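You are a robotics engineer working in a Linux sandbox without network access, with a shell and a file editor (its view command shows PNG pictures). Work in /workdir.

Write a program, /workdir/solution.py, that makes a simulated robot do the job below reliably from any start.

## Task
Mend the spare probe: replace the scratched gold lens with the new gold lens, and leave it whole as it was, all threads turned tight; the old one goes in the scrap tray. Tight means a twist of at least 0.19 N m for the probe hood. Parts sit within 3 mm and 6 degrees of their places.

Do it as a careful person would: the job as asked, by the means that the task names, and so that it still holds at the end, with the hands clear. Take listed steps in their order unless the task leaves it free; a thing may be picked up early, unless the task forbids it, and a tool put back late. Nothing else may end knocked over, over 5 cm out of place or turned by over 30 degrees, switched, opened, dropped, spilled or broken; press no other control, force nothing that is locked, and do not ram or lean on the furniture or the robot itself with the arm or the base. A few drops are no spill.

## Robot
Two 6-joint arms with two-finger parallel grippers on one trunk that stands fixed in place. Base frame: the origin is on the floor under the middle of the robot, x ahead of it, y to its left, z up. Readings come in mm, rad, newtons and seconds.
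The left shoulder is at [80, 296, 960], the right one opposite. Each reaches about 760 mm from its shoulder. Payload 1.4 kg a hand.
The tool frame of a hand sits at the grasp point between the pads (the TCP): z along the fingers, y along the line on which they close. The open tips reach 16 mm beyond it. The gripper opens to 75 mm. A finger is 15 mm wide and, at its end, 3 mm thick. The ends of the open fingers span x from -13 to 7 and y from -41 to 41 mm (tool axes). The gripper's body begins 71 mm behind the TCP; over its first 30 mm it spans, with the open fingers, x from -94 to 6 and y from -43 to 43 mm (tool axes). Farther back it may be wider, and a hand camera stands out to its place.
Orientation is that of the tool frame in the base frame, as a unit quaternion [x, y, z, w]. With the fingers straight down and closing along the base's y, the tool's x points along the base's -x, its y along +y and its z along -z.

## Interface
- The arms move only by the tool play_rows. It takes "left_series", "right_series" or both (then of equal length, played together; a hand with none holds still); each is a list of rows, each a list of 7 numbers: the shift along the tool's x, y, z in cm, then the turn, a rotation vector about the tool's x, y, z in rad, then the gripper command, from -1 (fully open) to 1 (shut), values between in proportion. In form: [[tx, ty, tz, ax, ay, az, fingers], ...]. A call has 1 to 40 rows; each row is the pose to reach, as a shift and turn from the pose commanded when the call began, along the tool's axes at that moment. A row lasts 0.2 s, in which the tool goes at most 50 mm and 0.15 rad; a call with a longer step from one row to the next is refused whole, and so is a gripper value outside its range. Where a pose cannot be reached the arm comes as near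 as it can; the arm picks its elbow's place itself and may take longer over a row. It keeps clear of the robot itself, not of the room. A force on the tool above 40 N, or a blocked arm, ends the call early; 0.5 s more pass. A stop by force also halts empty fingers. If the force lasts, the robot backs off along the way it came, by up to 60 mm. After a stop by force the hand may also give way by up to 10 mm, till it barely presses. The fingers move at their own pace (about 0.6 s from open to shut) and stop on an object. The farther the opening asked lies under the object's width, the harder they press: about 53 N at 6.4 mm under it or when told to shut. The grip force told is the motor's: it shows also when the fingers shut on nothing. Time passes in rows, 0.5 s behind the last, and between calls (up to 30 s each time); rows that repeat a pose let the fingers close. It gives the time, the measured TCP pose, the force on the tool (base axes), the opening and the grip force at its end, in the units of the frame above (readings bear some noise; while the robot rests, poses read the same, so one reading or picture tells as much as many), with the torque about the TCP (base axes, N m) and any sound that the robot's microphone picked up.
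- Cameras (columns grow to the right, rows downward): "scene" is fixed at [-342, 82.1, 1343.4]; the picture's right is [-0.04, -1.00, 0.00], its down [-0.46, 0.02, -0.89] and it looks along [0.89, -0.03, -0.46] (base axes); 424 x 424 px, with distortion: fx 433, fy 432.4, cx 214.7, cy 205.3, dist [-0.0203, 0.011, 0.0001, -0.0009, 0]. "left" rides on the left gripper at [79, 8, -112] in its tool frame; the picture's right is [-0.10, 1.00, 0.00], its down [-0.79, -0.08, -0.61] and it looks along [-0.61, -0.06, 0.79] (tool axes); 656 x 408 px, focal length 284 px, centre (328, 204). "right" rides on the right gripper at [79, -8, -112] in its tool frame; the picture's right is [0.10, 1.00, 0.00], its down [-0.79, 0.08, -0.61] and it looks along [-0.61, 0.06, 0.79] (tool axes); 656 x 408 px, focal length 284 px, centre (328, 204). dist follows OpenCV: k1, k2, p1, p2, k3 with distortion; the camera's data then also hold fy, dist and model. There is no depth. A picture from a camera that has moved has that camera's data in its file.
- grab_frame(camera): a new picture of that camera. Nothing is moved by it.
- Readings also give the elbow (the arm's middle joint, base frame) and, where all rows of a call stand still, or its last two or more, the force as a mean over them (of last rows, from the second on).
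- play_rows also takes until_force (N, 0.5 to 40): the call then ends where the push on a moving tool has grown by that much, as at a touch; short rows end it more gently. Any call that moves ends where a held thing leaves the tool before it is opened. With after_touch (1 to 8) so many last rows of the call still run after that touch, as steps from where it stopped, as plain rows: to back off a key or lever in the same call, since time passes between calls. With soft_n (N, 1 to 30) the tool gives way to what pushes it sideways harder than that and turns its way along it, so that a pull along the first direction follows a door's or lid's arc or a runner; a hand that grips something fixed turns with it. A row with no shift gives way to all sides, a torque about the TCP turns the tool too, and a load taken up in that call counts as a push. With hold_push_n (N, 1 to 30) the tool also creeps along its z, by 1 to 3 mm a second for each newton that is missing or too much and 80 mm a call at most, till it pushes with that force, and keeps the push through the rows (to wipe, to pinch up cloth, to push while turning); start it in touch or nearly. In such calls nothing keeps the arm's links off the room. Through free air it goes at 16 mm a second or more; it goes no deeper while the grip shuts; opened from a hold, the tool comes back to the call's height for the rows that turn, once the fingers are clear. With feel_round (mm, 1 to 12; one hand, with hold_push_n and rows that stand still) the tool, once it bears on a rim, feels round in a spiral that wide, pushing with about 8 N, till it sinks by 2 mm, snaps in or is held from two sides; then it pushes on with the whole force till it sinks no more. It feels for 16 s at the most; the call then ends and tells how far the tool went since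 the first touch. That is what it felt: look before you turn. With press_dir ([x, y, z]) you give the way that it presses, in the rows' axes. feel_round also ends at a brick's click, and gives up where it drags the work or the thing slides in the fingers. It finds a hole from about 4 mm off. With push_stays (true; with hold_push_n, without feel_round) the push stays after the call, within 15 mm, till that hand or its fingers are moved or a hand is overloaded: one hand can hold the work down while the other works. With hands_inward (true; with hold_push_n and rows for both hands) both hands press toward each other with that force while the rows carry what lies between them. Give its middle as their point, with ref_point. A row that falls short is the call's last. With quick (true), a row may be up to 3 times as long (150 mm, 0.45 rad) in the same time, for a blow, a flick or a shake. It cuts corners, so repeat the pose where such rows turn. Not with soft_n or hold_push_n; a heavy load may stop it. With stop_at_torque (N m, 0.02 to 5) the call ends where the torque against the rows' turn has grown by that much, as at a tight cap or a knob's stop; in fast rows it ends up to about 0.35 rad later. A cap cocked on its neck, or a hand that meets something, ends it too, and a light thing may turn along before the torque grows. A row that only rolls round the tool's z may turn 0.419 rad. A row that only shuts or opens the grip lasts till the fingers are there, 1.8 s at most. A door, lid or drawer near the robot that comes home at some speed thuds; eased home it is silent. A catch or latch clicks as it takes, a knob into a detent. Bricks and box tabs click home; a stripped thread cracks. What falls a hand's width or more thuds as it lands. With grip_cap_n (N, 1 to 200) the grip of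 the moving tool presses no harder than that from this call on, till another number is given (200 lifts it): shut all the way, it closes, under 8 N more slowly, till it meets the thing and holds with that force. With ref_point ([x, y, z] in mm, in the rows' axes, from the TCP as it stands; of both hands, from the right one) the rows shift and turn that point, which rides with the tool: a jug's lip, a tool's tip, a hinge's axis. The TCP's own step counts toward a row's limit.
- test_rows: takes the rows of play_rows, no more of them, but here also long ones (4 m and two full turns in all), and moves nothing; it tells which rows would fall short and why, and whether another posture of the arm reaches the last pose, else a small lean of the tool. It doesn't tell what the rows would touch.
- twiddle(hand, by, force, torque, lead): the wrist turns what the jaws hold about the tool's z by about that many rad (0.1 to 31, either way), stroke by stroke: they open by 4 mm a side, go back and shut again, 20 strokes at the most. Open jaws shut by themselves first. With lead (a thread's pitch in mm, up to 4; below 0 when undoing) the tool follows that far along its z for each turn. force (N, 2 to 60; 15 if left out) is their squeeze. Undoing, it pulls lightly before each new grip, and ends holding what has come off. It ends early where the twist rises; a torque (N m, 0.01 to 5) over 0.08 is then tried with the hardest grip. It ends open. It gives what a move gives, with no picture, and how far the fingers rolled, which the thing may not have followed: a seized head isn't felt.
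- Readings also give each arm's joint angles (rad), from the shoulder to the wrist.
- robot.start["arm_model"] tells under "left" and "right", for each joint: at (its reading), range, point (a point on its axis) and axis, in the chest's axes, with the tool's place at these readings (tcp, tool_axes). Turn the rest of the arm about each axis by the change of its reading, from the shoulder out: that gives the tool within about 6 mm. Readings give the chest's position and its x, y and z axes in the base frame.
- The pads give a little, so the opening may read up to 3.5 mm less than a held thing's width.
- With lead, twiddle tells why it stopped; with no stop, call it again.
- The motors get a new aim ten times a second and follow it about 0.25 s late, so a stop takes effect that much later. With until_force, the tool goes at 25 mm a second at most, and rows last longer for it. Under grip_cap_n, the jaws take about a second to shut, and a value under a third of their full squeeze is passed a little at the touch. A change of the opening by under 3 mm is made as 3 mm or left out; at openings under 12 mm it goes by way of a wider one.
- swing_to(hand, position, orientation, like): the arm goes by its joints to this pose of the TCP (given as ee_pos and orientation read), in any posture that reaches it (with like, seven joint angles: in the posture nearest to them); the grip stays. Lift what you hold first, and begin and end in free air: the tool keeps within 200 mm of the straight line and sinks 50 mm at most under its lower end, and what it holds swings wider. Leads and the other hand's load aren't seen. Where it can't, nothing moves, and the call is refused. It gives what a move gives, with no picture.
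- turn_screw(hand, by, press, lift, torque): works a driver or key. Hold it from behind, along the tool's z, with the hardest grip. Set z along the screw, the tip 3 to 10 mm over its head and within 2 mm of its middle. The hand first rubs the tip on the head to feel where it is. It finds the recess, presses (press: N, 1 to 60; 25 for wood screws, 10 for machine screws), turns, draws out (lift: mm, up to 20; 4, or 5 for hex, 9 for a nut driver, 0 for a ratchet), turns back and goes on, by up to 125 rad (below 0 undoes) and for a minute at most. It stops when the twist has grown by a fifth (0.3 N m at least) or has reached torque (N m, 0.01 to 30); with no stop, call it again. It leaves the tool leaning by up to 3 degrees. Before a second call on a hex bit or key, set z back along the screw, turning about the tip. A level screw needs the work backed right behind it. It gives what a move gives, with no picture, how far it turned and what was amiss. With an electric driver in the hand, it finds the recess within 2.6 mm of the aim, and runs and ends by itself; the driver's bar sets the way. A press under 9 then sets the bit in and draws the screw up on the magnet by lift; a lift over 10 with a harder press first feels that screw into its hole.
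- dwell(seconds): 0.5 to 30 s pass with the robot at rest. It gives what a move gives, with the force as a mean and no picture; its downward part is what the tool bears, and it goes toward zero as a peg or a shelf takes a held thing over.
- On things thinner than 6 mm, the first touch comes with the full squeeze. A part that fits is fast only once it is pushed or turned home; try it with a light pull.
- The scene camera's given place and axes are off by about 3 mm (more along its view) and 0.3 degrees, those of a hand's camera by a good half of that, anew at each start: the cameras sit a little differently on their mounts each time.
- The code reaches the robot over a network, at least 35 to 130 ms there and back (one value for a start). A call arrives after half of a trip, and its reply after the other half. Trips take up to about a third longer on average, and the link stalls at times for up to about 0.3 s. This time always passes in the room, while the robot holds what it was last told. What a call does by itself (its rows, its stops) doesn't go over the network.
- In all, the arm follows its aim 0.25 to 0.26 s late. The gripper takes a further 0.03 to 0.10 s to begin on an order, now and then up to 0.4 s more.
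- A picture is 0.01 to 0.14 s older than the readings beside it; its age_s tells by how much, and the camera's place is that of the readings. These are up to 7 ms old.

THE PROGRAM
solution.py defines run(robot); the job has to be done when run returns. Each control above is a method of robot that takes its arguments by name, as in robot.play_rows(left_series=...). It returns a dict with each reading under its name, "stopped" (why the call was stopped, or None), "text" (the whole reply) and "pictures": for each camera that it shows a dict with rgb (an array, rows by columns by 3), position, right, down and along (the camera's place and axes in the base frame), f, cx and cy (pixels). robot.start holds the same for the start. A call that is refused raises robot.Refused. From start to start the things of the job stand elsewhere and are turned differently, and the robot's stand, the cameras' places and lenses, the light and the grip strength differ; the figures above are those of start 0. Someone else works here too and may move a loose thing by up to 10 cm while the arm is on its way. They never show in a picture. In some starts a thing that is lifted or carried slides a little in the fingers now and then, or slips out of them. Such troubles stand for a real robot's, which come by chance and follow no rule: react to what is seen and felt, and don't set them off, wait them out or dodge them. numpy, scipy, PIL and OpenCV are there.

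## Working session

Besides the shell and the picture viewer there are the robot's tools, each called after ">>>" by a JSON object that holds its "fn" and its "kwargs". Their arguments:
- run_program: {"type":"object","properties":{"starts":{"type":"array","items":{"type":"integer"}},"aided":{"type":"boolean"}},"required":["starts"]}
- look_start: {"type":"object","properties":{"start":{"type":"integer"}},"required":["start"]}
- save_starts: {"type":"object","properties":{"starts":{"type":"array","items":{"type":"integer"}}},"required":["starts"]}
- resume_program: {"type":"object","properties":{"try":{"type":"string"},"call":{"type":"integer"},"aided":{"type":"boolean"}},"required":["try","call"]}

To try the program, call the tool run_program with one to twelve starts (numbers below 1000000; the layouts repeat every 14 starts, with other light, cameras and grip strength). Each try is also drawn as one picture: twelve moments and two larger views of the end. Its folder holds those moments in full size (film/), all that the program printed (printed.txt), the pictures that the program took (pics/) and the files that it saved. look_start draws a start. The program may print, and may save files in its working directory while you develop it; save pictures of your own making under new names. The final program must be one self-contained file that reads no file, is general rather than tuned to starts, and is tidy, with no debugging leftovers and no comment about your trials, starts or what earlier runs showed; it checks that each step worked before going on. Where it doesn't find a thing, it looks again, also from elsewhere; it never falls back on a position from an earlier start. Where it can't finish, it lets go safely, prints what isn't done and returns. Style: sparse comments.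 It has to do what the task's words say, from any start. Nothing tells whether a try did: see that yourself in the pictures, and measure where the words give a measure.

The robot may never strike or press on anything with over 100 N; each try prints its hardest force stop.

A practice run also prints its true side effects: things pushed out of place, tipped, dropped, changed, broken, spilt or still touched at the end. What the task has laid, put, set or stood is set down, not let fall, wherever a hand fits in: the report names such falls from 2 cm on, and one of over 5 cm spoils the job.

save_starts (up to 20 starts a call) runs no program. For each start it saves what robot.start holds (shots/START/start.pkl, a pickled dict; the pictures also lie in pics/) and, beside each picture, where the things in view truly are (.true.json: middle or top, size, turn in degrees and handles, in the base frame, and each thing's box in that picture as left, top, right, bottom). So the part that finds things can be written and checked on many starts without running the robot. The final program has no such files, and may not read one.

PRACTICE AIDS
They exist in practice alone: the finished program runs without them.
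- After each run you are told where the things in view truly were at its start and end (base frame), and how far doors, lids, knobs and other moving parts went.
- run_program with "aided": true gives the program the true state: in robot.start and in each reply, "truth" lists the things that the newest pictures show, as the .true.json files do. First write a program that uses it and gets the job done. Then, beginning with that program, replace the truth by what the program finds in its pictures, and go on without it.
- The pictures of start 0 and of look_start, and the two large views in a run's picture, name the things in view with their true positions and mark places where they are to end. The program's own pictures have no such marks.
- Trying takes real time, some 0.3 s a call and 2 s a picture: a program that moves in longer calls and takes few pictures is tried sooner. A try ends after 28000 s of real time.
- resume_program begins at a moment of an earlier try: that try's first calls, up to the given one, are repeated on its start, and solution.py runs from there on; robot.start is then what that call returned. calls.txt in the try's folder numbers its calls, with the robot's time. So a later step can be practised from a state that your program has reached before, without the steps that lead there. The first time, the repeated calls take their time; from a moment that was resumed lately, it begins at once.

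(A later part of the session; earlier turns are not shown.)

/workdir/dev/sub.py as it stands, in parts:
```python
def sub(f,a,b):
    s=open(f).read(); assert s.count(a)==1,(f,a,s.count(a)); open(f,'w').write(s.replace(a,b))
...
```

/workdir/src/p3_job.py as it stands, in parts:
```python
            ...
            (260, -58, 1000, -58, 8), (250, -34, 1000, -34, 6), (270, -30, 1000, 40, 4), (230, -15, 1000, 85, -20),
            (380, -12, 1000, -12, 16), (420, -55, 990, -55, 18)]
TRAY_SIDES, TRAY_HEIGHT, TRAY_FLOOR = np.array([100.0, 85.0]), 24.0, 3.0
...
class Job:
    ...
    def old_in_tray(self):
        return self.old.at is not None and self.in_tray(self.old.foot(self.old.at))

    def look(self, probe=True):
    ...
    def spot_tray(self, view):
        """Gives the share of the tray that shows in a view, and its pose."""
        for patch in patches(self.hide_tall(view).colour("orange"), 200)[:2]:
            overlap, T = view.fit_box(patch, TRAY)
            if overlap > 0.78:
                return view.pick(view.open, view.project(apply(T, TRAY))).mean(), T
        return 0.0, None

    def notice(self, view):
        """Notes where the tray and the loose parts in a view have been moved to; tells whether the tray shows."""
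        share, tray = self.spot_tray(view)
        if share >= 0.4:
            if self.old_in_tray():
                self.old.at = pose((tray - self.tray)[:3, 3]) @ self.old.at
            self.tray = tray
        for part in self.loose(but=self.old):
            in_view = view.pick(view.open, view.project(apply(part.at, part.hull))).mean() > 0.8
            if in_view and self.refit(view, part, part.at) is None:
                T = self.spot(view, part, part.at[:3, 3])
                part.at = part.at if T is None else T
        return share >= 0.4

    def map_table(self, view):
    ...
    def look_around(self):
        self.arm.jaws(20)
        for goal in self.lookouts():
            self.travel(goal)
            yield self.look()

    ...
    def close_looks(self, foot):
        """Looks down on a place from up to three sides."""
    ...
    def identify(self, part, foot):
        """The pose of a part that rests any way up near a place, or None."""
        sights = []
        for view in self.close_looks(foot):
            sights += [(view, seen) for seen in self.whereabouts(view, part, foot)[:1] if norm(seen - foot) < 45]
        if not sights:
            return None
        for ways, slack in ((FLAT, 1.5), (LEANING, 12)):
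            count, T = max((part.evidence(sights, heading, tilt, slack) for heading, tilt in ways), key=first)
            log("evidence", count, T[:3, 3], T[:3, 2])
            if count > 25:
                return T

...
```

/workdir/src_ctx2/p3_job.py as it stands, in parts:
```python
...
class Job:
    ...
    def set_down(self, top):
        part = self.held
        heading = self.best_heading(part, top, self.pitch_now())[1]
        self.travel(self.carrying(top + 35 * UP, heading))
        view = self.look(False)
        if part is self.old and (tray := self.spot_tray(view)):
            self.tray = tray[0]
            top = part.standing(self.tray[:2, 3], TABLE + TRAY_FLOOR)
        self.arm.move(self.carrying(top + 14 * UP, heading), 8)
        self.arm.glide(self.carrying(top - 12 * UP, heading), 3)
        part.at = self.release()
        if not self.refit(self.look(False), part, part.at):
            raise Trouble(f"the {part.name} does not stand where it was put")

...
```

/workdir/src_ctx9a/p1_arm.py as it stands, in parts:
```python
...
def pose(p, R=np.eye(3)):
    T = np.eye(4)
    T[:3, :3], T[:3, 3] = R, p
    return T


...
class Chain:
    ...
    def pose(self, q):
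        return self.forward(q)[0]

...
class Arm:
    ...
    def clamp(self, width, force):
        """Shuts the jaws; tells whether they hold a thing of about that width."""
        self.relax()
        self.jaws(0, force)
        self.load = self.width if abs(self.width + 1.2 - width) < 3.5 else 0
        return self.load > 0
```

```bash
cd /workdir; sed -n 470,910p src/p3_job.py
```

```text
        free = min(self.clearance(X, part, not self.near_probe(T)) - 5, self.clear_of_robot(X))
        merit = min(12, free, 50 * np.sign(room) * np.sqrt(abs(room)) - 12.5)
        merit -= 3 * sum(norm(gap(tool, other) * np.repeat([1, 100], 3)) < 20 for other in self.missed)
        depth = self.unseen_depth(X)
        if tool[2, 0] > 0:  # pitched back, the hand's body leans far out, and low
            return merit - np.interp(depth, [-100, 0, 200], [0, 8, 68])
        return merit - np.clip(0.3 * depth, 0, np.inf if toppled(T) else 6)

    def best_pose(self, part, foot, hold):
        """The merit and pose of a part at a place, turned to suit the hand and, if it is laid flat, the next grip."""
        best = (-np.inf, None)
        for swing in SWINGS:
            merit = 12 - 3.8 * abs(swing)
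            T = part.resting(foot, self.arm.chain.bearing(foot) + swing - QUARTER * endwise(hold), landing(hold))
            if merit > best[0]:
                merit = min(merit, self.merit(part, T, hold))
            if merit > best[0] and toppled(part.settled(T)):
                merit = min(merit, first(self.best_grip(part, part.settled(T), True)))
            best = max(best, (merit, T), key=first)
        return best

    def best_grip(self, part, at, righting):
        """The merit, pose and hold of the best grip on a loose part, among those that do or do not right it."""
        foot, (x, y, z) = part.foot(at), at[:3, 2]
        toward, tilt = np.arctan2(y, x), np.arctan2(np.hypot(x, y), z)
        ways = [(toward + np.pi, -tilt), (toward, tilt)]
        if abs(z) >= 0.98:
            ways = [(self.arm.chain.bearing(foot) + swing, -tilt) for swing in SWINGS]
        best = (-np.inf, None, None)
        for (heading, tilt), pitch in itertools.product(ways, np.radians([14, 28, 42, -12, -38])):
            T, hold = part.resting(foot, heading, tilt), part.hold(tilt + pitch)
            if righting == (abs(landing(hold)) < max(0.3, abs(tilt) - 0.7)):
                best = max(best, (self.merit(part, T, hold), T, hold), key=first)
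            if not righting and abs(z) < 0.1:
                hold = part.end_hold(tilt, pitch)
                best = max(best, (self.merit(part, T, hold) - 2, T, hold), key=first)
        return best

    def best_hold(self, part, feet):
        """The hold with which the hand best gets at an upright part in all these places, and its merit."""
        best = (-np.inf,)
        for lean in np.radians(np.arange(16, 49, 4)):
            if 12 - 12 * lean > best[0]:
                merit = min(self.best_pose(part, foot, part.hold(lean))[0] for foot in feet)
                best = max(best, (merit - 12 * lean, merit, part.hold(lean)), key=first)
        return best[1:]

    def scrap_spot(self):
        """The tray's middle, or a place in it nearer to the arm if that is far off."""
        middle, shoulder = self.tray[:2, 3], self.arm.chain.point[0, :2]
        distance = norm(middle - shoulder)
        return np.r_[middle + (shoulder - middle) / distance * np.clip((distance - 590) / 2, 0, 12), TABLE + TRAY_FLOOR]

    def free_spot(self, part, hold=None):
        """The merit of the best place on the table that is out of the way of all that is still to do, and that place."""
        busy = []
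        for other, foot in [(other, other.foot(other.at)) for other in self.loose(part)] + [(self.old, self.scrap_spot())]:
            usual = self.best_hold(other, [foot])[1]
            busy.append(apply(self.best_pose(other, foot, usual)[1] @ inv(usual), other.hands[0]))
        near = norm(CELLS - self.on_probe(0), axis=2) < 330
        edge = depth_in(cv2.morphologyEx(self.table, cv2.MORPH_CLOSE, np.ones((3, 3))) & near)
        ranked = []
        for cell in map(tuple, np.argwhere(edge[::3, ::3] > part.radius + 14) * 3):
            foot = CELLS[cell]
            apart = self.clearance(foot[None], part)
            if apart > part.radius + 20 and clear_of(np.vstack(busy), foot, part.radius, TABLE + part.height) > 12:
                far = 0.15 * norm(foot - self.on_probe(0)) + 0.4 * max(0, self.arm.chain.distance(foot) - 490)
                ranked.append((min(apart, 75) + 0.7 * min(edge[cell], 60) - far, foot))
        best, ranked = (-np.inf, None), sorted(ranked, key=first, reverse=True)
        for _, foot in ranked[:120:3] + ranked[120:600:12]:
            merit = first(self.best_hold(part, [foot]) if hold is None else self.best_pose(part, foot, hold))
            best = max(best, (merit, foot), key=first)
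            if merit >= 6.5:
                break
        return best

    def parking_spot(self, part, hold=None):
        merit, foot = self.free_spot(part, hold)
        if merit < HOPELESS:
            raise Trouble(f"there is no room on the table for the {part.name}")
        return foot

    # ---- taking and putting

    def pick(self, part, T, hold):
        """Grips a part that is in pose T, and lifts it."""
        arm, on_probe = self.arm, self.near_probe(T)

        def aim(height, slack):
            nonlocal T
            view, least = self.look(on_probe), 0.43 if toppled(T) else 0.55  # the hand's shadow dims a toppled part's edges
            if part in self.stack:
                T = part.resting(self.seat(part), heading_of(T))
            elif (seen := self.refit(view, part, T, slack, least)) is not None:
                T = seen
            elif on_probe or self.in_sight(view.camera, part.foot(T), part):
                raise Trouble(f"the {part.name} is not where it was")
            return raised(T @ inv(hold), height)

        self.missed.append(T @ inv(hold))
        arm.jaws(part.width(hold) + 26)
        self.travel(raised(T @ inv(hold), part.depth + 26 + 8 * toppled(T)))
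        arm.settle(aim(part.depth + 18, 7), 2)
        arm.move(raised(T @ inv(hold), 10), 8)
        arm.glide(aim(0.5, 3), 4, 10)
        goal = aim(0, 3)
        if arm.tool[2, 3] > goal[2, 3] + 9:
            raise Trouble(f"the hand does not get down to the {part.name}")
        arm.settle(goal, 0.6)
        hold = inv(arm.tool) @ T
        hold[1, 3] = part.height / 2 * hold[1, 2] * endwise(hold)
        if not arm.clamp(part.width(hold), 25):
            raise Trouble(f"the fingers missed the {part.name}")
        start, part.put, self.missed = arm.tool, False, []
        if on_probe and not arm.glide(raised(start, 9), 3, 14):
            if part is self.hood:
                self.turns = THREAD - 0.5
            raise Trouble(f"the {part.name} does not come off")
        self.held, self.hold, self.from_probe = part, hold, on_probe
        self.forget(part)
        if on_probe and part is self.hood:
            arm.glide(raised(start, 66), 7, 12)
        else:
            arm.move(raised(start, 25), 6)
        if not self.look(on_probe).hold_seen and not toppled(T):
            raise Trouble(f"the {part.name} is not seen in the fingers")

    def take(self, part, target):
        """Picks up an upright part so that the hand also gets to the target with it, if need be from a better place."""
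        if part.at is not None and first(self.best_hold(part, [part.foot(part.at), target])) < HOPELESS:
            self.stand_up(part)
        foot = self.seat(part) if part in self.stack else part.foot(part.at)
        merit, hold = self.best_hold(part, [foot, target])
        if merit < HOPELESS:
            raise Trouble(f"the hand cannot get at the {part.name}")
        self.pick(part, self.best_pose(part, foot, hold)[1], hold)

    def carrying(self, T, above=0.0):
        return raised(T @ inv(self.hold), above)

    def held_height(self):
        return (self.arm.tool @ self.hold)[2, 3]

    def release(self):
        arm, part = self.arm, self.held
        arm.relax()
        part.at, part.put, self.held = part.settled(arm.tool @ self.hold), True, None
        arm.jaws(part.width(self.hold) + 16)
        arm.back_off(part.depth + 20)

    def lower(self, T, beyond, step, enough, pushes):
        """Lets the held part down to pose T and beyond till it bears on something; tells how far it stays above T."""
        for push in pushes:
            if self.held_height() > T[2, 3] + enough:
                self.arm.glide(self.carrying(T, -beyond), step, push)
        log("lowered", (self.arm.tool @ self.hold - T)[:3, 3])
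        return self.held_height() - T[2, 3]

    def set_down(self, foot, anyhow=False):
        arm, part, scrap = self.arm, self.held, self.in_tray(foot)
        T = self.best_pose(part, foot, self.hold)[1]
        self.travel(self.carrying(T, 50 if scrap else 35))
        tray_seen = self.notice(self.look(False))
        if scrap:
            if not tray_seen or norm(self.scrap_spot() - foot) > 25:
                raise Trouble("the tray is not where it was")
            T = pose(self.scrap_spot() - foot) @ T
            arm.settle(self.carrying(T, 35), 3, 3)
        elif self.clearance(foot[None]) < part.radius + 10:
            raise Trouble(f"the place for the {part.name} is taken")
        arm.move(self.carrying(T, 14), 8)
        above = self.lower(T, 18, 3, 5, (4.5, 7, 9))
        if above > 10 and part.colour and self.stack and self.from_probe and not anyhow:
            part.depth -= 2
            self.insert()
            raise Trouble(f"the {part.name} met something too early, maybe with a second ring under it, and was put back")
        if above < -15 or above > 10 and not anyhow:
            raise Trouble(f"the {part.name} does not come to rest at the table's height")
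        self.release()
        part.at[2, 3] = part.settled(T)[2, 3]
        part.at = self.refit(self.look(False), part, part.at)
        if part.at is None:
            raise Trouble(f"the {part.name} is not as it was put")

    def over_seat(self, above, heading, aside=0):
        return self.carrying(self.held.resting(self.seat(self.held) + aside, heading), above)

    def line_up(self, above, heading, within, aside=0):
        """Brings the held part to that height over its seat on the probe, by sight."""
        for _ in range(4):
            if not self.look().hold_seen:
                raise Trouble(f"the {self.held.name} is not seen in the fingers")
            goal = self.over_seat(above, heading, aside)
            miss = gap(goal, self.arm.tool)
            log("line_up", -miss[:3], np.degrees(-miss[3:]))
            if abs(miss[2]) > 3:
                self.arm.glide(goal, 3 if miss[2] > -15 else 6)
            elif norm(miss[:2]) < within and miss[2] < 1.2:
                return
            self.arm.settle(goal, 0.7 * within)

    def insert(self):
        """Lowers the held part into its place on the probe; where it meets the rim, it tries again a little aside."""
        part = self.held
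        heading = heading_of(self.best_pose(part, self.seat(part), self.hold)[1])
        self.travel(self.over_seat(72 if part is self.hood else 26, heading))
        if part is self.hood:
            self.line_up(59, heading, 1.2)
        for k in range(8):
            aside = 0.75 * np.sqrt(k) * turn(UP * 2.4 * k)[0]
            self.line_up(14 if part is self.hood else 8, heading, 0.6, aside)
            if self.lower(part.resting(self.seat(part) + aside, heading), 4, 2, 1.8, (4.5, 7)) < 3.5:
                break
        else:
            raise Trouble(f"the {part.name} does not go in")
        self.release()
        self.stack, part.at = self.stack + [part], None
        if not self.sits(self.look(), part):
            raise Trouble(f"the {part.name} does not sit in its place")

    # ---- the hood's thread

    def stroke_ends(self):
        top = self.on_probe(HOOD_TOP)
        bearing = self.arm.chain.bearing(top)
        for swing in np.radians(np.arange(90, 20, -10)):
            if all(self.arm.room(self.hood.grasp(top, bearing + s)) > 0.08 for s in (-swing, swing)):
                return bearing - swing, bearing + swing
        raise Trouble("the hood is out of reach")

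    def at_hood(self, heading, above=0.0):
        return self.hood.grasp(self.on_probe(self.seat_height(self.hood) + above), heading)

    def revolve(self, start, end, above=0.0):
        headings = np.linspace(start, end, 2 + int(abs(end - start) / 0.1))[1:]
        self.arm.follow([self.at_hood(heading, above) for heading in headings])

    def reach_hood(self):
        arm, heading = self.arm, np.mean(self.stroke_ends())
        arm.jaws(70)
        self.travel(self.at_hood(heading, 64))
        arm.settle(self.at_hood(heading, 52), 2)
        arm.move(self.at_hood(heading, 2), 8)
        self.look()
        return heading

    def leave_hood(self, heading):
        self.revolve(heading, np.mean(self.stroke_ends()))
        self.arm.move(raised(self.arm.tool, 60), 8)

    def grip_hood(self, start, heading, look):
        self.revolve(start, heading)
        if look:
            self.look()
        self.arm.settle(self.at_hood(heading), 1.2, 4)
        if not self.arm.clamp(2 * self.hood.radius, 35):
            raise Trouble("the fingers missed the hood")

    def loosen_grip(self):
        self.arm.relax()
        self.arm.jaws(64)

    def unscrew(self):
        low, high = self.stroke_ends()
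        heading = self.reach_hood()
        while self.turns < THREAD + 0.4:
            self.grip_hood(heading, low, heading != high)
            self.turns += (high - low) / (2 * np.pi)
            self.revolve(low, high)
            self.loosen_grip()
            heading = high
        self.leave_hood(heading)

    def tighten(self, hood):
        """Turns the hood down, in ever shorter steps, till the twist tells that it is tight."""
        arm, (low, high) = self.arm, self.stroke_ends()
        heading, tight = self.reach_hood(), False
        while self.turns > -1.6 and not tight:
            self.grip_hood(heading, high, self.turns == THREAD)
            heading = high
            while heading > low + 0.01 and not tight:
                step = min(heading - low, 0.025 if arm.twist > 0.3 else np.clip(np.pi * (self.turns - 0.1), 0.08, 0.8))
                self.turns -= step / (2 * np.pi)
                self.revolve(heading, heading - step, -0.7)
                heading, tight = heading - step, arm.twist > TIGHT
                log("screw", self.turns, heading, arm.twist, arm.width)
            self.loosen_grip()
        self.leave_hood(heading)
        if not tight or self.turns > 0.7:
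            raise Trouble("the hood jams in its thread" if tight else "the hood does not get tight")
        self.turns = 0.0
        if not self.sits(self.look(), hood):
            raise Trouble("the hood is not seen to be down")
        self.tight = True

    # ---- the steps

    def move_right_arm_aside(self):
        start = self.right
        if start[1, 3] > -220:
            d = gap(pose([start[0, 3], -260, start[2, 3]], start[:3, :3]), start)
            reply = self.robot.play_rows(right_series=[row(start, nudged(start, d * k / 12), -1) for k in range(1, 13)])
            self.right = read_pose(reply, "right")

    def put_away(self, part):
        if part is self.hood and part in self.stack and self.turns < THREAD:
            self.unscrew()
        spot = self.scrap_spot() if part is self.old else self.parking_spot(part)
        self.take(part, spot)
        self.set_down(spot)

    def read_stack(self, uppermost):
        """Tells the order of the rings on the probe by the colours of their flanks."""
        top = self.on_probe(self.seat_height(uppermost))
        for swing in (0, 0.5, -0.5):
            self.travel(self.old.grasp(top + 45 * UP, self.arm.chain.bearing(top) + swing))
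            view = self.look()
            toward = np.arctan2(*(view.camera[:3, 3] - top)[1::-1])
            flank = 15 * np.array([turn(UP * (toward + a))[:, 0] for a in np.linspace(-0.7, 0.7, 9)])
            levels = [view.project(self.on_probe(SEAT + RING_STEP * (k + 0.5)) + flank) for k in range(len(self.stack))]
            shares = {part: [view.pick(view.colour(part.colour), level).mean() for level in levels] for part in self.stack}
            log("stack", list(shares.values()))
            orders = itertools.permutations(self.stack)
            order = max(orders, key=lambda order: sum(shares[part][k] for k, part in enumerate(order)))
            if all(shares[part][k] > 0.4 or part is self.old for k, part in enumerate(order)):
                self.stack, self.stack_read = list(order), True
                self.wanted[:len(order)] = [self.new if part is self.old else part for part in order]
                return
        raise Trouble("the rings on the probe cannot be told apart")

    def scrapped(self):
        """Whether the old lens is in the tray. If it fell in and is easy to get at, it is still to be set down."""
        old = self.old
        return self.old_in_tray() and (old.put or toppled(old.at) or first(self.best_hold(old, [old.foot(old.at)])) < 3)

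    def fit(self, part):
        if part is self.hood:
            self.turns = THREAD
        self.take(part, self.seat(part))
        self.insert()

    def stand_up(self, part):
        """Moves a part to a free place, and rights it by up to a quarter turn or else lays it so that it can be righted."""
        best = (HOPELESS, None)
        for righting in (True, False):
            merit, T, hold = self.best_grip(part, part.at, righting)
            if best[0] < 3 and merit > best[0] + 1:
                room, spot = self.free_spot(part, hold)
                log("way True" if righting else "way relay", merit, room, spot, np.degrees(np.arctan2(-hold[0, 2], -hold[2, 2])))
                best = max(best, (min(merit, room) - 2 * (not righting), (T, hold, spot)), key=first)
        if best[1] is None:
            raise Trouble(f"the hand cannot get at the {part.name}")
        T, hold, spot = best[1]
        self.pick(part, T, hold)
        self.set_down(spot)

    def let_go(self):
        """Frees the hand and lifts it clear; what it carries is set down on the table."""
        arm = self.arm
        if self.held and arm.load:
            if self.near_probe(arm.tool @ self.hold):
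                clear = TABLE + self.seat_height(self.held) + 1.6 * self.held.depth
                arm.glide(raised(arm.tool, max(1, clear - self.held_height())), 6, 12)
            return self.set_down(self.parking_spot(self.held, self.hold), anyhow=True)
        self.held = None
        arm.relax()
        if arm.width > 5:
            arm.jaws(arm.width + 18)
        arm.back_off(55)

    def recover(self, part):
        """After a mishap: frees the hand, finds the part anew, and checks that it has knocked nothing off the probe."""
        near = self.arm.tool[:3, 3]
        self.let_go()
        self.locate(part, near if part.at is None else part.at[:3, 3])
        if part is self.old and not any(self.notice(view) for view in self.look_around()):
            raise Trouble("the tray was not found")
        top, seated = self.stack[-1] if self.stack else None, []
        if top and part.at is not None and not self.near_probe(part.at):
            seated = [self.sits(view, top) for view in self.close_looks(self.seat(top))]
        self.doubt = top if sum(seated) < len(seated) / 2 else None

    def next_step(self):
        """The step that is due as things stand and the part that it is about, or None when all is done."""
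        if self.doubt:
            return self.recover, self.doubt
        for part in self.loose():
            if toppled(part.at) and not (part is self.old and self.scrapped()):
                return self.stand_up, part
            if self.near_probe(part.at):
                return self.put_away, part
        if self.stack and not self.stack_read:
            return self.put_away if self.hood in self.stack else self.read_stack, self.stack[-1]
        if self.stack != self.wanted[:len(self.stack)]:
            return self.put_away, self.stack[-1]
        if not self.scrapped():
            return self.put_away, self.old
        if self.stack != self.wanted:
            return self.fit, self.wanted[len(self.stack)]
        if not self.tight:
            return self.tighten if self.turns == THREAD else self.put_away, self.hood

    def work(self):
        self.move_right_arm_aside()
        self.survey()
        begun, failures = collections.Counter(), 0
        while step := self.next_step():
            action, part = step
            begun[step] += 1
            if begun[step] > 8 or failures > 3:
                raise Trouble("the same step keeps failing")
            try:
                action(part)
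                failures = 0
            except Trouble as trouble:
                print(f"Mishap: {trouble}.")
                self.doubt, failures = part, failures + 1

    def withdraw(self):
        for _ in range(3):
            try:
                if not self.tight:
                    self.let_go()
                return self.travel(next(self.lookouts()))
            except Trouble as trouble:
                print(f"Mishap: {trouble}.")

    def not_done(self):
        left = [f"the {part.name} is not on the probe" for part in self.parts if part not in self.stack + [self.old]]
        if not self.old_in_tray():
            left.append("the scratched lens is not in the tray")
        return left + ["the hood is not checked as tight"]


def run(robot):
    job = Job(robot)
    try:
        job.work()
    except (Trouble, robot.Refused) as trouble:
        print(f"Stopped: {trouble}. Not done: {'; '.join(job.not_done())}.")
    job.withdraw()
```

```bash
cd /workdir; cat dev/build.sh; echo ------; cat dev/sub.py; echo ------; cat dev/t_hoodc.py; echo ------; cat dev/t_hoodc2.py; echo ------; cat dev/t_hoodc3.py; echo -----; cat dev/t_stage1.py; echo -----; cat dev/t_tour.py; echo -----; cat dev/slip.py
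```

```text
#!/bin/bash
cd /workdir
{ cat src/p1_arm.py; echo; echo; cat src/p2_eye.py; echo; cat src/p3_job.py; for f in "$@"; do cat dev/$f.py; done; } > solution.py
[ "$1" = dbg ] || sed -i '/^ *log(/d' solution.py
python3 -c "import ast;ast.parse(open('solution.py').read())"
------
def sub(f,a,b):
    s=open(f).read(); assert s.count(a)==1,(f,a,s.count(a)); open(f,'w').write(s.replace(a,b))
J='/workdir/src/p3_job.py'; Y='/workdir/src/p2_eye.py'; A='/workdir/src/p1_arm.py'
------
exec(open('/workdir/dev/lib.py').read())
import re
class E:
    def probe(s,x=None): return pose([s.x[0],s.x[1],TABLE],turn(UP*s.x[2]))
def nums(s): return np.array([float(x) for x in re.findall(r'-?\d+\.?\d*',s)])
def cases(run):
    L=open(f'{run}/log.txt').read().split('\n'); V={v.n:v for v in load_views(run)}
    j=Job.__new__(Job); j.eye=E(); j.hood,j.old,j.new=Part('hood'),Part('scratched lens','gold'),Part('new lens','gold')
    j.parts=[j.hood]; j.stack=[]; j.tray=None; j.turns=4
    j.table,j.off_table,j.unseen=np.zeros((3,*MAP_SIZE),np.uint8)
    P=[nums(m[1]) for l in L if (m:=re.search(r'probe (\[[^]]*\])',l))]
    j.eye.x=np.r_[P[7],-np.pi/4]; T0=None; hood=None; n=0; first_n=[]; seen=set()
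    for v in list(V.values())[:4]: j.map_table(v)
    for l in L:
        if m:=re.match(r'\[ *(\d+) ',l): n=int(m[1])
        if m:=re.search(r'T probe hood: (\[[^]]*\])',l):
            hood=nums(m[1]); T0=hood if T0 is None else T0
        if '] tray ' in l and (m:=re.search(r'array\((\[[^]]*\])\), (-?\d+)',l)): j.tray=pose(np.r_[nums(m[1]),TABLE],turn(UP*np.radians(float(m[2]))))
        if 'sits hood' in l and n in V and n not in seen: j.map_table(V[n])
        if 'cands hood' in l and n in V and n not in seen:
            seen.add(n)
            yield j,V[n],hood[:2]+j.eye.x[:2]-T0[:2],hood[2]
if __name__=='__main__':
    runs=[r for r in sorted(glob.glob('/workdir/runs/0*')) if os.path.exists(r+'/views.pkl') and r[14:17]>='038' and 'locate hood' in open(r+'/log.txt').read()]
    data=[]
    for r in runs:
        for k,(j,v,h,z) in enumerate(cases(r)):
            if k>=14: break
            v.rgb=v.rgb.astype(np.float16); v.fits=None
            data.append((r[14:],dict(x=j.eye.x,table=j.table.copy(),off=j.off_table.copy(),tray=j.tray),v.__dict__,h,z))
    pickle.dump(data,open('/tmp/hoodc.pkl','wb')); print(len(data),len(runs))
------
exec(open('/workdir/dev/t_hoodc.py').read().split("if __name__")[0])
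D=pickle.load(open('/tmp/hoodc.pkl','rb'))
def mk(d,vd):
    j=Job.__new__(Job); j.eye=E(); j.hood,j.old,j.new=Part('hood'),Part('scratched lens','gold'),Part('new lens','gold')
    j.parts=[j.hood]; j.stack=[]; j.turns=4; j.eye.x=d['x']; j.table=d['table']; j.off_table=d['off']; j.tray=d['tray']
    v=View.__new__(View); v.__dict__.update(vd); v.rgb=v.rgb.astype(np.float32); v.open=v.open.copy()
    return j,v
def variant(kind):
    def hood_places(self, view):
        silver = view.silver(view.project(CELLS[self.table > 0]))
        pixels, cut = np.argwhere(silver), silver.copy()
        cells=cell_of(view.on_level(pixels[:, ::-1], TABLE))
        if kind=='old': cut[tuple(pixels.T)] = self.off_table[cells] == 0
        else:
            c,e=kind
            t=cv2.morphologyEx(self.table,cv2.MORPH_CLOSE,cv2.getStructuringElement(cv2.MORPH_ELLIPSE,(c,c)))
            cut[tuple(pixels.T)] = depth_in(t)[cells] > e
        places = [(p,'d') for p in view.spots_of(view.dark_spots(), TABLE + HOOD_HEIGHT, 18)]
        for mask,tag in ((silver,'s'), (cut,'c')):
            places += [(p,tag) for p in view.blobs(mask, TABLE + 40, 15, 48) if all(norm((p - q)[:2]) > 30 for q,_ in places)]
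        return places
    return hood_places
if __name__=='__main__':
  for kind in ('old',(1,0),(3,0),(9,0),(9,6),(15,0),(15,6),(15,10),(21,10)):
    f=variant(kind); C=collections.Counter(); runs=collections.defaultdict(int); fr=collections.Counter()
    for name,d,vd,h,z in D:
        j,v=mk(d,vd); runs[name]+=0
        for p,tag in f(j,v):
            foot=np.r_[p[:2],TABLE]
            if j.taken(foot,j.hood): continue
            ok=norm(p[:2]-h)<40 and z>700
            far=norm(p[:2]-j.eye.x[:2])>300
            C[('T' if ok else 'Ffar' if far else 'F')+tag]+=1; runs[name]+=ok
            if not ok and not far: fr[name]+=1
    print(kind,sorted(C.items()),'none:',[r for r,c in runs.items() if not c])
------
exec(open('/workdir/dev/t_hoodc2.py').read().split("if __name__=='__main__':\n  for kind")[0])
f=variant((9,6)); ims=[]; rng=np.random.default_rng(0)
for name,d,vd,h,z in D:
    j,v=mk(d,vd)
    for p,tag in f(j,v):
        foot=np.r_[p[:2],TABLE]
        if j.taken(foot,j.hood) or norm(p[:2]-h)<40 and z>700: continue
        u=v.project(p).astype(int); a=np.pad(np.clip(v.rgb[...,::-1]*1.4,0,255).astype(np.uint8),((70,70),(70,70),(0,0)))[u[1]:u[1]+140,u[0]:u[0]+140].copy()
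        if a.shape[:2]!=(140,140): continue
        cv2.circle(a,(70,70),3,(0,0,255),1); cv2.putText(a,f"{name[:3]}.{name[9:]} {tag} {norm(p[:2]-j.eye.x[:2]):.0f}",(2,12),0,.4,(0,255,255),1); ims.append(a)
print(len(ims)); ims=[ims[i] for i in sorted(rng.permutation(len(ims))[:70])]
cv2.imwrite('view/m.png',np.vstack([np.hstack(ims[i:i+10]) for i in range(0,70,10)]))
-----
exec(open('/workdir/dev/lib.py').read())
cv2.setNumThreads(1)
def load(f):
    d=pickle.load(open(f,'rb')); S=[]
    for vd,foot in d['sights']:
        v=View.__new__(View); v.__dict__.update(vd); v.rgb=v.rgb.astype(np.float32); S.append((v,foot))
    d['sights']=S; d['p']=Part(d['part'],{'hood':None,'red ring':'red','blue ring':'blue'}.get(d['part'],'gold'))
    return d
if __name__=='__main__':
  for f in sorted(glob.glob('/tmp/ids/???.pkl'))[int(sys.argv[1])::2]:
    if os.path.exists(f[:-4]+'.s1'): continue
    d=load(f); part=d['p']; out=[]
    for ways,slack in ((FLAT,1.5),(LEANING,12)):
        for heading,tilt in ways:
            spread = spread_of([part.radius / 3] * 2 + [3], [1, slack, 12], turn(UP * heading)); fits=[]
            for view,foot in d['sights']:
                T=part.resting(foot,heading,tilt); score,dd=part.fit(view,T,spread,0.7*part.radius); T=nudged(T,dd)
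                fits.append((score,len(view.outline(part.shape(T),T)[0]),T))
            out.append((slack,heading,tilt,fits))
    pickle.dump(out,open(f[:-4]+'.s1','wb'))
-----
exec(open('/workdir/dev/t_hoodc.py').read().split("if __name__")[0])
run,a,b=sys.argv[1],int(sys.argv[2]),int(sys.argv[3]); ims=[]
for j,v,h,z in cases('/workdir/runs/'+run):
    if not a<=v.n<=b: continue
    im=np.ascontiguousarray(np.clip(v.rgb[...,::-1]*1.4,0,255).astype(np.uint8))
    m=v.silver(v.project(CELLS[j.table>0])); cv2.drawContours(im,cv2.findContours(m,cv2.RETR_LIST,cv2.CHAIN_APPROX_NONE)[0],-1,(255,0,255),1)
    cv2.circle(im,tuple(int(x) for x in v.project(np.r_[h,z])),30,(0,255,255),1)
    for f in j.candidates(v,j.hood,np.r_[h,z]): cv2.circle(im,tuple(int(x) for x in v.project(f+40*UP)),5,(0,255,0),2)
    cv2.putText(im,str(v.n),(2,20),0,.7,(0,255,255),2); ims.append(cv2.resize(im,None,fx=.6,fy=.6,interpolation=cv2.INTER_AREA))
ims+=[ims[0]*0]*(-len(ims)%4)
cv2.imwrite('view/m.png',np.vstack([np.hstack(ims[i:i+4]) for i in range(0,len(ims),4)]))
-----


# ======================= DEV: lets parts fall at a random moment of a carry, to practise the recovery
_SL = dict(rng=None, n=0, armed=False, done=set())
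_travel = Job.travel
def _tr(self, goal):
    if _SL["rng"] is None and self.probe_known:
        _SL["rng"] = np.random.default_rng(int(abs(self.eye.x[0] * 1000 + self.eye.x[1] * 77)))
    who = _sys._getframe(1).f_code.co_name
    if self.held and _SL["n"] < MAX_DROPS and (self.held.name, who) not in _SL["done"] and not toppled(self.arm.tool @ self.hold):
        _SL["done"].add((self.held.name, who))
        if _SL["rng"].random() < (P_RING if self.held.colour else P_HOOD):
            _SL["armed"] = True
    try: _travel(self, goal)
    finally: _SL["armed"] = False
Job.travel = _tr
_follow = Arm.follow
def _fo(self, goals):
    job, rng = _S["job"], _SL["rng"]
    main = _sys._getframe(1).f_code.co_name == "travel"
    if not _SL["armed"] or not main and rng.random() < 0.6:
        return _follow(self, goals)
    _SL["armed"] = False; _SL["n"] += 1
    k = int(rng.integers(1, len(goals) + 1)); real = self.robot; opened = 1 - (self.width + 14) / 37.5
    class Spy:
        Refused = real.Refused
        def play_rows(s, left_series, **o):
            rows = [list(r) for r in left_series]
            for r in rows[max(0, len(rows) - 4):]: r[6] = opened
            return real.play_rows(left_series=rows, **o)
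        def dwell(s, **k): return real.dwell(**k)
    self.robot, self.load = Spy(), 0
    try: _follow(self, goals[:k + 2])
    finally: self.robot = real
    self.grip = opened
    log("DROP", job.held.name, (self.tool @ job.hold)[:3, 3] - job.on_probe(0))
    self.take(real.dwell(seconds=1.5))
    raise Trouble("DEV drop " + job.held.name)
Arm.follow = _fo
_ns = Job.next_step
def _n(self):
    s = _ns(self)
    return None if s and s[0] == self.tighten else s
Job.next_step = _n
Job.withdraw = lambda self: self.travel(next(self.lookouts()))
MAX_DROPS, P_RING, P_HOOD = 5, 0.4, 0.8
```

```bash
cd /workdir; cat dev/lib.py; echo -----; cat dev/dbg.py; ls -la /tmp/hoodc.pkl; ls runs | tail -30; free -m; ls /tmp/ids/*.s1 | wc -l
```

```text
import pickle,glob,json,sys,os
def log(*a): pass
exec(open('/workdir/src/p1_arm.py').read()); exec(open('/workdir/src/p2_eye.py').read()); exec(open('/workdir/src/p3_job.py').read())
np.set_printoptions(precision=2,suppress=True,linewidth=200)
def load_views(run):
    V=pickle.load(open(f'{run}/views.pkl','rb'))
    pics=sorted(glob.glob(f'{run}/pics/*_left.png'),key=lambda f:int(os.path.basename(f).split('_')[0]))[1:]
    out=[]
    for (n,cam,fits,op),f in zip(V,pics):
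        v=View.__new__(View); rgb=cv2.imread(f)[...,::-1]
        v.rgb=cv2.GaussianBlur(rgb.astype(np.float32),(0,0),0.6); j=json.load(open(f[:-4]+'.json')) if os.path.exists(f[:-4]+'.json') else {}
        v.f=j.get('f',284.); v.centre=np.array([j.get('cx',328.),j.get('cy',204.)]); v.camera=cam; v.open=op
        v.frame=cv2.erode(np.ones(rgb.shape[:2],np.uint8),np.ones((7,7)),borderValue=0); v.fits=fits; v.n=n; v.file=f
        out.append(v)
    return out
-----


# ======================= DEBUG HOOKS
import sys as _sys, time as _time, traceback as _tb, pickle as _pk, builtins as _b
np.set_printoptions(precision=1, suppress=True, linewidth=200)
_S = {"t": 0, "n": 0, "truth": [], "fits": [], "pic": 0}
_LOG = []
def log(*a):
    _LOG.append(" ".join(str(x) for x in [f"[{_S['n']:4d} {_S['t']:6.1f}]", *[round(float(x), 2) if isinstance(x, (float, np.floating)) else x for x in a]]))
def print(*a, **k):
    log("PRINT", *a); _b.print(f"[{_S['n']}]", *a, **k)
class _Robot:
    def __init__(s, r): s._r = r; s.start = r.start; s.Refused = r.Refused
    def __getattr__(s, n):
        f = getattr(s._r, n)
        def g(**k):
            _S["n"] += 1
            rep = f(**k)
            _S["t"] = rep.get("t", _S["t"]) or _S["t"]
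            if n == "grab_frame": _S["truth"] = rep.get("truth") or []; _S["pic"] += 1
            else: _S["rep"] = rep
            if rep.get("stopped") or "out of reach" in rep.get("text", ""): log("STOP", n, rep.get("stopped"), "|", rep["text"][:420].replace("\n", " "))
            return rep
        return g
def truth(name):
    T = _S["truth"]
    T = T.get("things", []) if isinstance(T, dict) else T
    for t in T:
        if t["name"] == name and "centre" in t: return t
def _wrap(cls, name, after=None):
    f = getattr(cls, name)
    def g(self, *a, **k):
        if after is None: log(">>", name, *[getattr(x, "name", x) for x in a])
        r = f(self, *a, **k)
        if after: after(self, r, *a, **k)
        return r
    setattr(cls, name, g)
def _after_fit(view, r, shape, T, *a, **k):
    view.__dict__.setdefault("fits", []).append((shape, inv(view.camera) @ nudged(T, r[1]), r[0]))
_wrap(View, "fit", _after_fit)
_VIEWS = []
_KEPT = []
def _flush(keep):
    while len(_VIEWS) > keep:
        n, v = _VIEWS.pop(0)
        _KEPT.append((n, v.camera, [(sh is RING, C, sc) for sh, C, sc in v.__dict__.get("fits", [])], v.open.copy()))
        im = cv2.resize(np.clip(v.rgb[..., ::-1] * 1.5, 0, 255).astype(np.uint8), None, fx=2, fy=2, interpolation=cv2.INTER_CUBIC)
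        op, v.open = v.open, np.ones_like(v.open)
        for shape, C, sc in v.__dict__.get("fits", [])[:12]:
            for x, y in v.outline(shape, v.camera @ C)[1]:
                cv2.circle(im, (int(round(2 * x + .5)), int(round(2 * y + .5))), 1, (0, 255, 0) if sc > .55 else (0, 0, 255), -1)
        v.open = op
        cv2.drawContours(im, cv2.findContours(cv2.resize(op, None, fx=2, fy=2, interpolation=0), cv2.RETR_LIST, cv2.CHAIN_APPROX_NONE)[0], -1, (255, 128, 0), 1)
        cv2.imwrite(f"v{n:04d}.jpg", im, [cv2.IMWRITE_JPEG_QUALITY, 80])
def _after_look(job, view, *a, **k):
    _flush(8)
    _VIEWS.append((_S["n"], view))
    s = [f"{f[2]:.2f}" for f in view.__dict__.get("fits", [])]
    extra = []
    if job.held:
        H = job.arm.tool @ job.hold
        extra += ["held", H[:3, 3] - job.on_probe(0), "lean", H[:2, 2] * 57.3, "hold", job.hold[:3, 3], round(np.degrees(np.arctan2(-job.hold[0, 2], -job.hold[2, 2])), 1)]
    for n in ("probe hood", "red stop ring", "blue lens", "scratched gold lens", "gold lens", "scrap tray"):
        t = truth(n)
        if t: extra += [f"\n        T {n}: {t['centre']} z{t.get('foot_top_z')} tilt {t.get('tilt')} yaw {t.get('yaw')}"] if _S.get(n) != t["centre"] + [t.get("tilt")] else []; _S[n] = t["centre"] + [t.get("tilt")]
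    log("look", _S["pic"], s, "probe", job.eye.x[:2], "off", job.arm.error * 1000, *extra)
_wrap(Job, "look", _after_look)
_wrap(Job, "refit", lambda j, r, v, p, near, *a, **k: log("refit", p.name, round(v.fits[-1][2], 2), "col", round(v.share(p.colour, apply(v.camera @ v.fits[-1][1], p.hull)), 2) if p.colour else "", near[:3, 3], r if r is None else (r[:3, 3], r[:3, 2])))
_wrap(Job, "spot_tray", lambda j, r, v: log("tray", r[0], r[1] is not None and (r[1][:2, 3], round(np.degrees(np.arctan2(r[1][1, 0], r[1][0, 0]))))))
_wrap(Job, "free_spot", lambda j, r, p, *a: log("spot", p.name, r))
_wrap(Job, "best_hold", lambda j, r, p, t: len(t) > 1 and log("pitch", p.name, r[0], np.degrees(np.arctan2(-r[1][0, 2], -r[1][2, 2]))))
_wrap(Job, "candidates", lambda j, r, v, p, near: log("cands", p.name, *r))
_wrap(Job, "identify", lambda j, r, p, f: log("identified", p.name, f, r if r is None else (r[:3, 3], r[:3, 2])))
for _n in ("survey", "unscrew", "take", "set_down", "insert", "tighten", "release", "let_go", "locate", "stand_up"): _wrap(Job, _n)
_PLAYS = []
_play = Arm.play
def _p(self, aims, **k):
    a0, q0 = self.aim.copy(), self.q.copy()
    try: _play(self, aims, **k)
    finally:
        rep = _S["rep"]
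        fr = _sys._getframe(1); who = []
        while fr and len(who) < 4: who.append(fr.f_code.co_name); fr = fr.f_back
        _PLAYS.append(dict(n=_S["n"], a0=a0, q0=q0, aims=np.array(aims), q=self.q.copy(), who=who, held=bool(_S["job"].held), width=self.width, tool=self.tool[:3, 3],
                       F=rep["left_ft_force"], M=rep["left_ft_torque"], lead=self.lead.copy(), qr=np.array(rep["left_joint angles"])[JOINTS]))
Arm.play = _p
def _save(job):
    _pk.dump(_PLAYS, open("plays.pkl", "wb"))
    open("log.txt", "w").write("\n".join(_LOG) + "\n")
    _flush(0); _pk.dump(_KEPT, open("views.pkl", "wb"))
    m = cv2.cvtColor(cv2.resize(job.table * 120 + np.uint8(40) * (job.unseen > 0), None, fx=4, fy=4, interpolation=0), cv2.COLOR_GRAY2BGR)
    P = lambda p: tuple(int(c) for c in (np.array(p[:2]) - MAP_CORNER)[::-1])
    cv2.circle(m, P(job.eye.x), 27, (255, 255, 255), 2)
    for p in job.parts:
        if p.at is not None: cv2.circle(m, P(p.at[:3, 3]), int(p.radius), (0, 255, 255), 2)
    if job.tray is not None: cv2.polylines(m, [np.array([P(x) for x in apply(job.tray, [[50, 42, 0], [-50, 42, 0], [-50, -42, 0], [50, -42, 0]])])], True, (0, 128, 255), 2)
    cv2.imwrite("map.png", m[::-1, ::-1])
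_run = run
_init = Job.__init__
def _i(self, r): _S["job"] = self; _init(self, r)
Job.__init__ = _i
def run(robot):
    try: _run(_Robot(robot))
    except Exception: _b.print(_tb.format_exc()[-900:]); log(_tb.format_exc())
    log("end cpu", _time.process_time())
    _save(_S["job"])
-rw-r--r-- 1 agent agent 760924739 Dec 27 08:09 /tmp/hoodc.pkl
050_start322
050_start328
050_start329
050_start330
050_start331
050_start332
051_start340
051_start341
051_start342
051_start343
051_start344
051_start345
051_start346
051_start347
051_start348
051_start349
051_start350
051_start351
052_start352
052_start353
052_start354
052_start355
052_start356
052_start357
052_start358
052_start359
052_start360
052_start361
052_start362
052_start363
               total        used        free      shared  buff/cache   available
Mem:            3984         539        1541          13        2177        3445
Swap:              0           0           0
22
```

```bash
cd /workdir; ls -l --time-style=full-iso /tmp/ids/*.s1 | awk '{print $7,$9}' | sort | tail -24; top -bn1 | head -12
```

```text
08:38:36.133963559 /tmp/ids/000.s1
08:38:36.247373064 /tmp/ids/001.s1
08:38:50.799372443 /tmp/ids/002.s1
08:38:50.931372437 /tmp/ids/003.s1
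08:39:04.614334156 /tmp/ids/004.s1
08:39:04.945423236 /tmp/ids/005.s1
08:39:19.234691171 /tmp/ids/006.s1
08:39:19.723371207 /tmp/ids/007.s1
08:39:34.227133638 /tmp/ids/008.s1
08:39:34.592949177 /tmp/ids/009.s1
08:39:51.006460213 /tmp/ids/011.s1
08:39:51.025757067 /tmp/ids/010.s1
08:40:09.466648705 /tmp/ids/012.s1
08:40:12.457023248 /tmp/ids/013.s1
08:40:54.674179118 /tmp/ids/015.s1
08:40:54.685570784 /tmp/ids/014.s1
08:41:09.123046155 /tmp/ids/017.s1
08:41:09.731140332 /tmp/ids/016.s1
08:41:24.471365877 /tmp/ids/019.s1
08:41:24.946829455 /tmp/ids/018.s1
08:41:39.902410939 /tmp/ids/020.s1
08:41:40.026477540 /tmp/ids/021.s1
08:41:54.603364590 /tmp/ids/022.s1
08:41:54.715364585 /tmp/ids/023.s1
top - 08:41:57 up  9:58,  0 users,  load average: 2.02, 1.37, 1.48
Tasks: 85 total, 3 running, 82 sleep, 0 d-sleep, 0 stopped, 0 zombie
%Cpu(s): 97.7 us,  2.3 sy,  0.0 ni,  0.0 id,  0.0 wa,  0.0 hi,  0.0 si,  0.0 st 
MiB Mem :   3984.7 total,   1557.2 free,    537.6 used,   2163.1 buff/cache     
MiB Swap:      0.0 total,      0.0 free,      0.0 used.   3447.2 avail Mem 

  PID USER      PR  NI    VIRT    RES    SHR S  %CPU  %MEM     TIME+ COMMAND
26178 agent     20   0  402032  96280  44800 R  97.2   2.4   1:15.85 python3.13
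26180 agent     20   0  401992  96116  44680 R  97.2   2.4   1:15.58 python3.13
  441 root      20   0   32112  25756   4880 S   4.9   0.6   2:48.85 python3.13
    1 root      10 -10   67616  14476   9900 S   0.0   0.4   3:45.04 process_a+
    2 root      20   0       0      0      0 S   0.0   0.0   0:00.01 kthreadd
```

```bash
cd /workdir; cp -r src src_ctx10a; cat > /tmp/e1.py <<'EOF'
exec(open('/workdir/dev/sub.py').read())
sub(A,"self.load = self.width if abs(self.width + 1.2 - width) < 3.5 else 0","self.load = self.width if -4.5 < self.width - width < 0.7 else 0")
sub(J,'''    def notice(self, view):
        """Notes where the tray and the loose parts in a view have been moved to; tells whether the tray shows."""
        share, tray = self.spot_tray(view)
        if share >= 0.4:
            if self.old_in_tray():
                self.old.at = pose((tray - self.tray)[:3, 3]) @ self.old.at
            self.tray = tray
        for part''','''    def follow_tray(self, view):
        """Notes where the tray has been moved to; tells whether it shows in the view."""
        share, tray = self.spot_tray(view)
        if share >= 0.4:
            if self.old_in_tray():
                self.old.at = pose((tray - self.tray)[:3, 3]) @ self.old.at
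            self.tray = tray
        return share >= 0.4

    def follow_parts(self, view):
        """Notes where the loose parts in a view have been moved to."""
        for part''')
sub(J,'''                part.at = part.at if T is None else T
        return share >= 0.4
''','''                part.at = part.at if T is None else T
''')
sub(J,'''        tray_seen = self.notice(self.look(False))
''','''        view = self.look(False)
        tray_seen = self.follow_tray(view)
        self.follow_parts(view)
''')
sub(J,"not any(self.notice(view) for view in self.look_around())","not any(map(self.follow_tray, self.look_around()))")
sub(J,'''        for view in self.close_looks(foot):
            sights +=''','''        for view in self.close_looks(foot):
            self.follow_tray(view)
            sights +=''')
sub(J,'''            (380, -12, 1000, -12, 16), (420, -55, 990, -55, 18)]''','''            (350, -15, 1000, -120, -20), (350, -30, 1000, 70, -8), (380, -12, 1000, -12, 16), (420, -55, 990, -55, 18)]''')
EOF
python3 /tmp/e1.py; cat dev/t_cover2.py; grep -n "notice" src/*.py dev/dbg.py
```

```text
exec(open('/workdir/dev/t_cover.py').read().split("if __name__")[0])
def lk(r,b,z,h,p): return pose(np.r_[arm.chain.point[0,:2]+r*turn(UP*np.radians(b))[:2,0],z],facing(*np.radians([h,p])))
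def seen2(goal):
    class A: q=arm.q; reading=goal; width=20
    C=goal@mount
    v=View(dict(pic,position=C[:3,3],right=C[:3,0],down=C[:3,1],along=C[:3,2]),A)
    m=cv2.erode(v.open,np.ones((35,35)),borderValue=0)
    return (v.pick(m,v.project(G))>0)&(norm(G-C[:3,3],axis=2)<520)
S=[seen2(lk(*l)) for l in LOOKOUTS]; base=sum(s.astype(int) for s in S)
sh=arm.chain.point[0,:2]; d=norm(G[...,:2]-sh,axis=2)
want=(d>150)&(d<640)&(G[...,0]>190)&(G[...,0]+G[...,1]>310)&(G[...,0]+G[...,1]<780)&(G[...,1]<460)&(G[...,0]-G[...,1]<700)
cands=[]
for l in itertools.product((200,230,270,310,350),(-45,-30,-15,0,15),(1000,),(-140,-120,-100,-70,-30,0,40,70,100),(-30,-20,-8,4)):
    g=lk(*l); X=apply(g,hand_points(20))
    if X[:,0].min()>175 and arm.room(g)>0.12: cands.append((l,seen2(g)))
cov=base.copy(); print(len(cands))
for k in range(3):
    l,s=max(cands,key=lambda c:(c[1]*want*np.clip(3-cov,0,3)**2).sum()); cov=cov+s; print(l,'room',round(arm.room(lk(*l)),2),apply(lk(*l),hand_points(20)).min(0),[(want&(cov==i)).sum() for i in range(4)])
    if k==1: c2=cov.copy()
print([(l,round(arm.room(lk(*l)),2),round(apply(lk(*l),hand_points(20))[:,0].min())) for l in LOOKOUTS])
for i in range(G.shape[0]-8,6,-4): print(f'{G[i,0,0]:4.0f}',*[''.join(str(min(9,c[i,j])) if want[i,j] else ' ' for j in range(G.shape[1]-8,-1,-2)) for c in (base,c2)])
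```

View /workdir/start0/pics/000_scene.png

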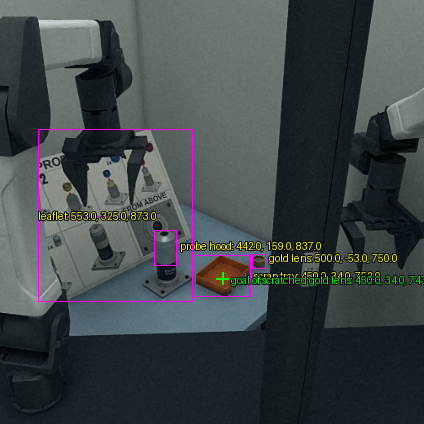

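```bash
cd /workdir; ls runs/052_start360 | head -30
```

```text
calls.txt
film
film.png
log.txt
map.png
pics
plays.pkl
printed.txt
solution.py
v0003.jpg
v0005.jpg
v0007.jpg
v0009.jpg
v0012.jpg
v0015.jpg
v0017.jpg
v0022.jpg
v0024.jpg
v0096.jpg
v0099.jpg
v0105.jpg
v0125.jpg
v0132.jpg
v0135.jpg
v0137.jpg
v0139.jpg
v0141.jpg
v0143.jpg
v0145.jpg
v0147.jpg
```

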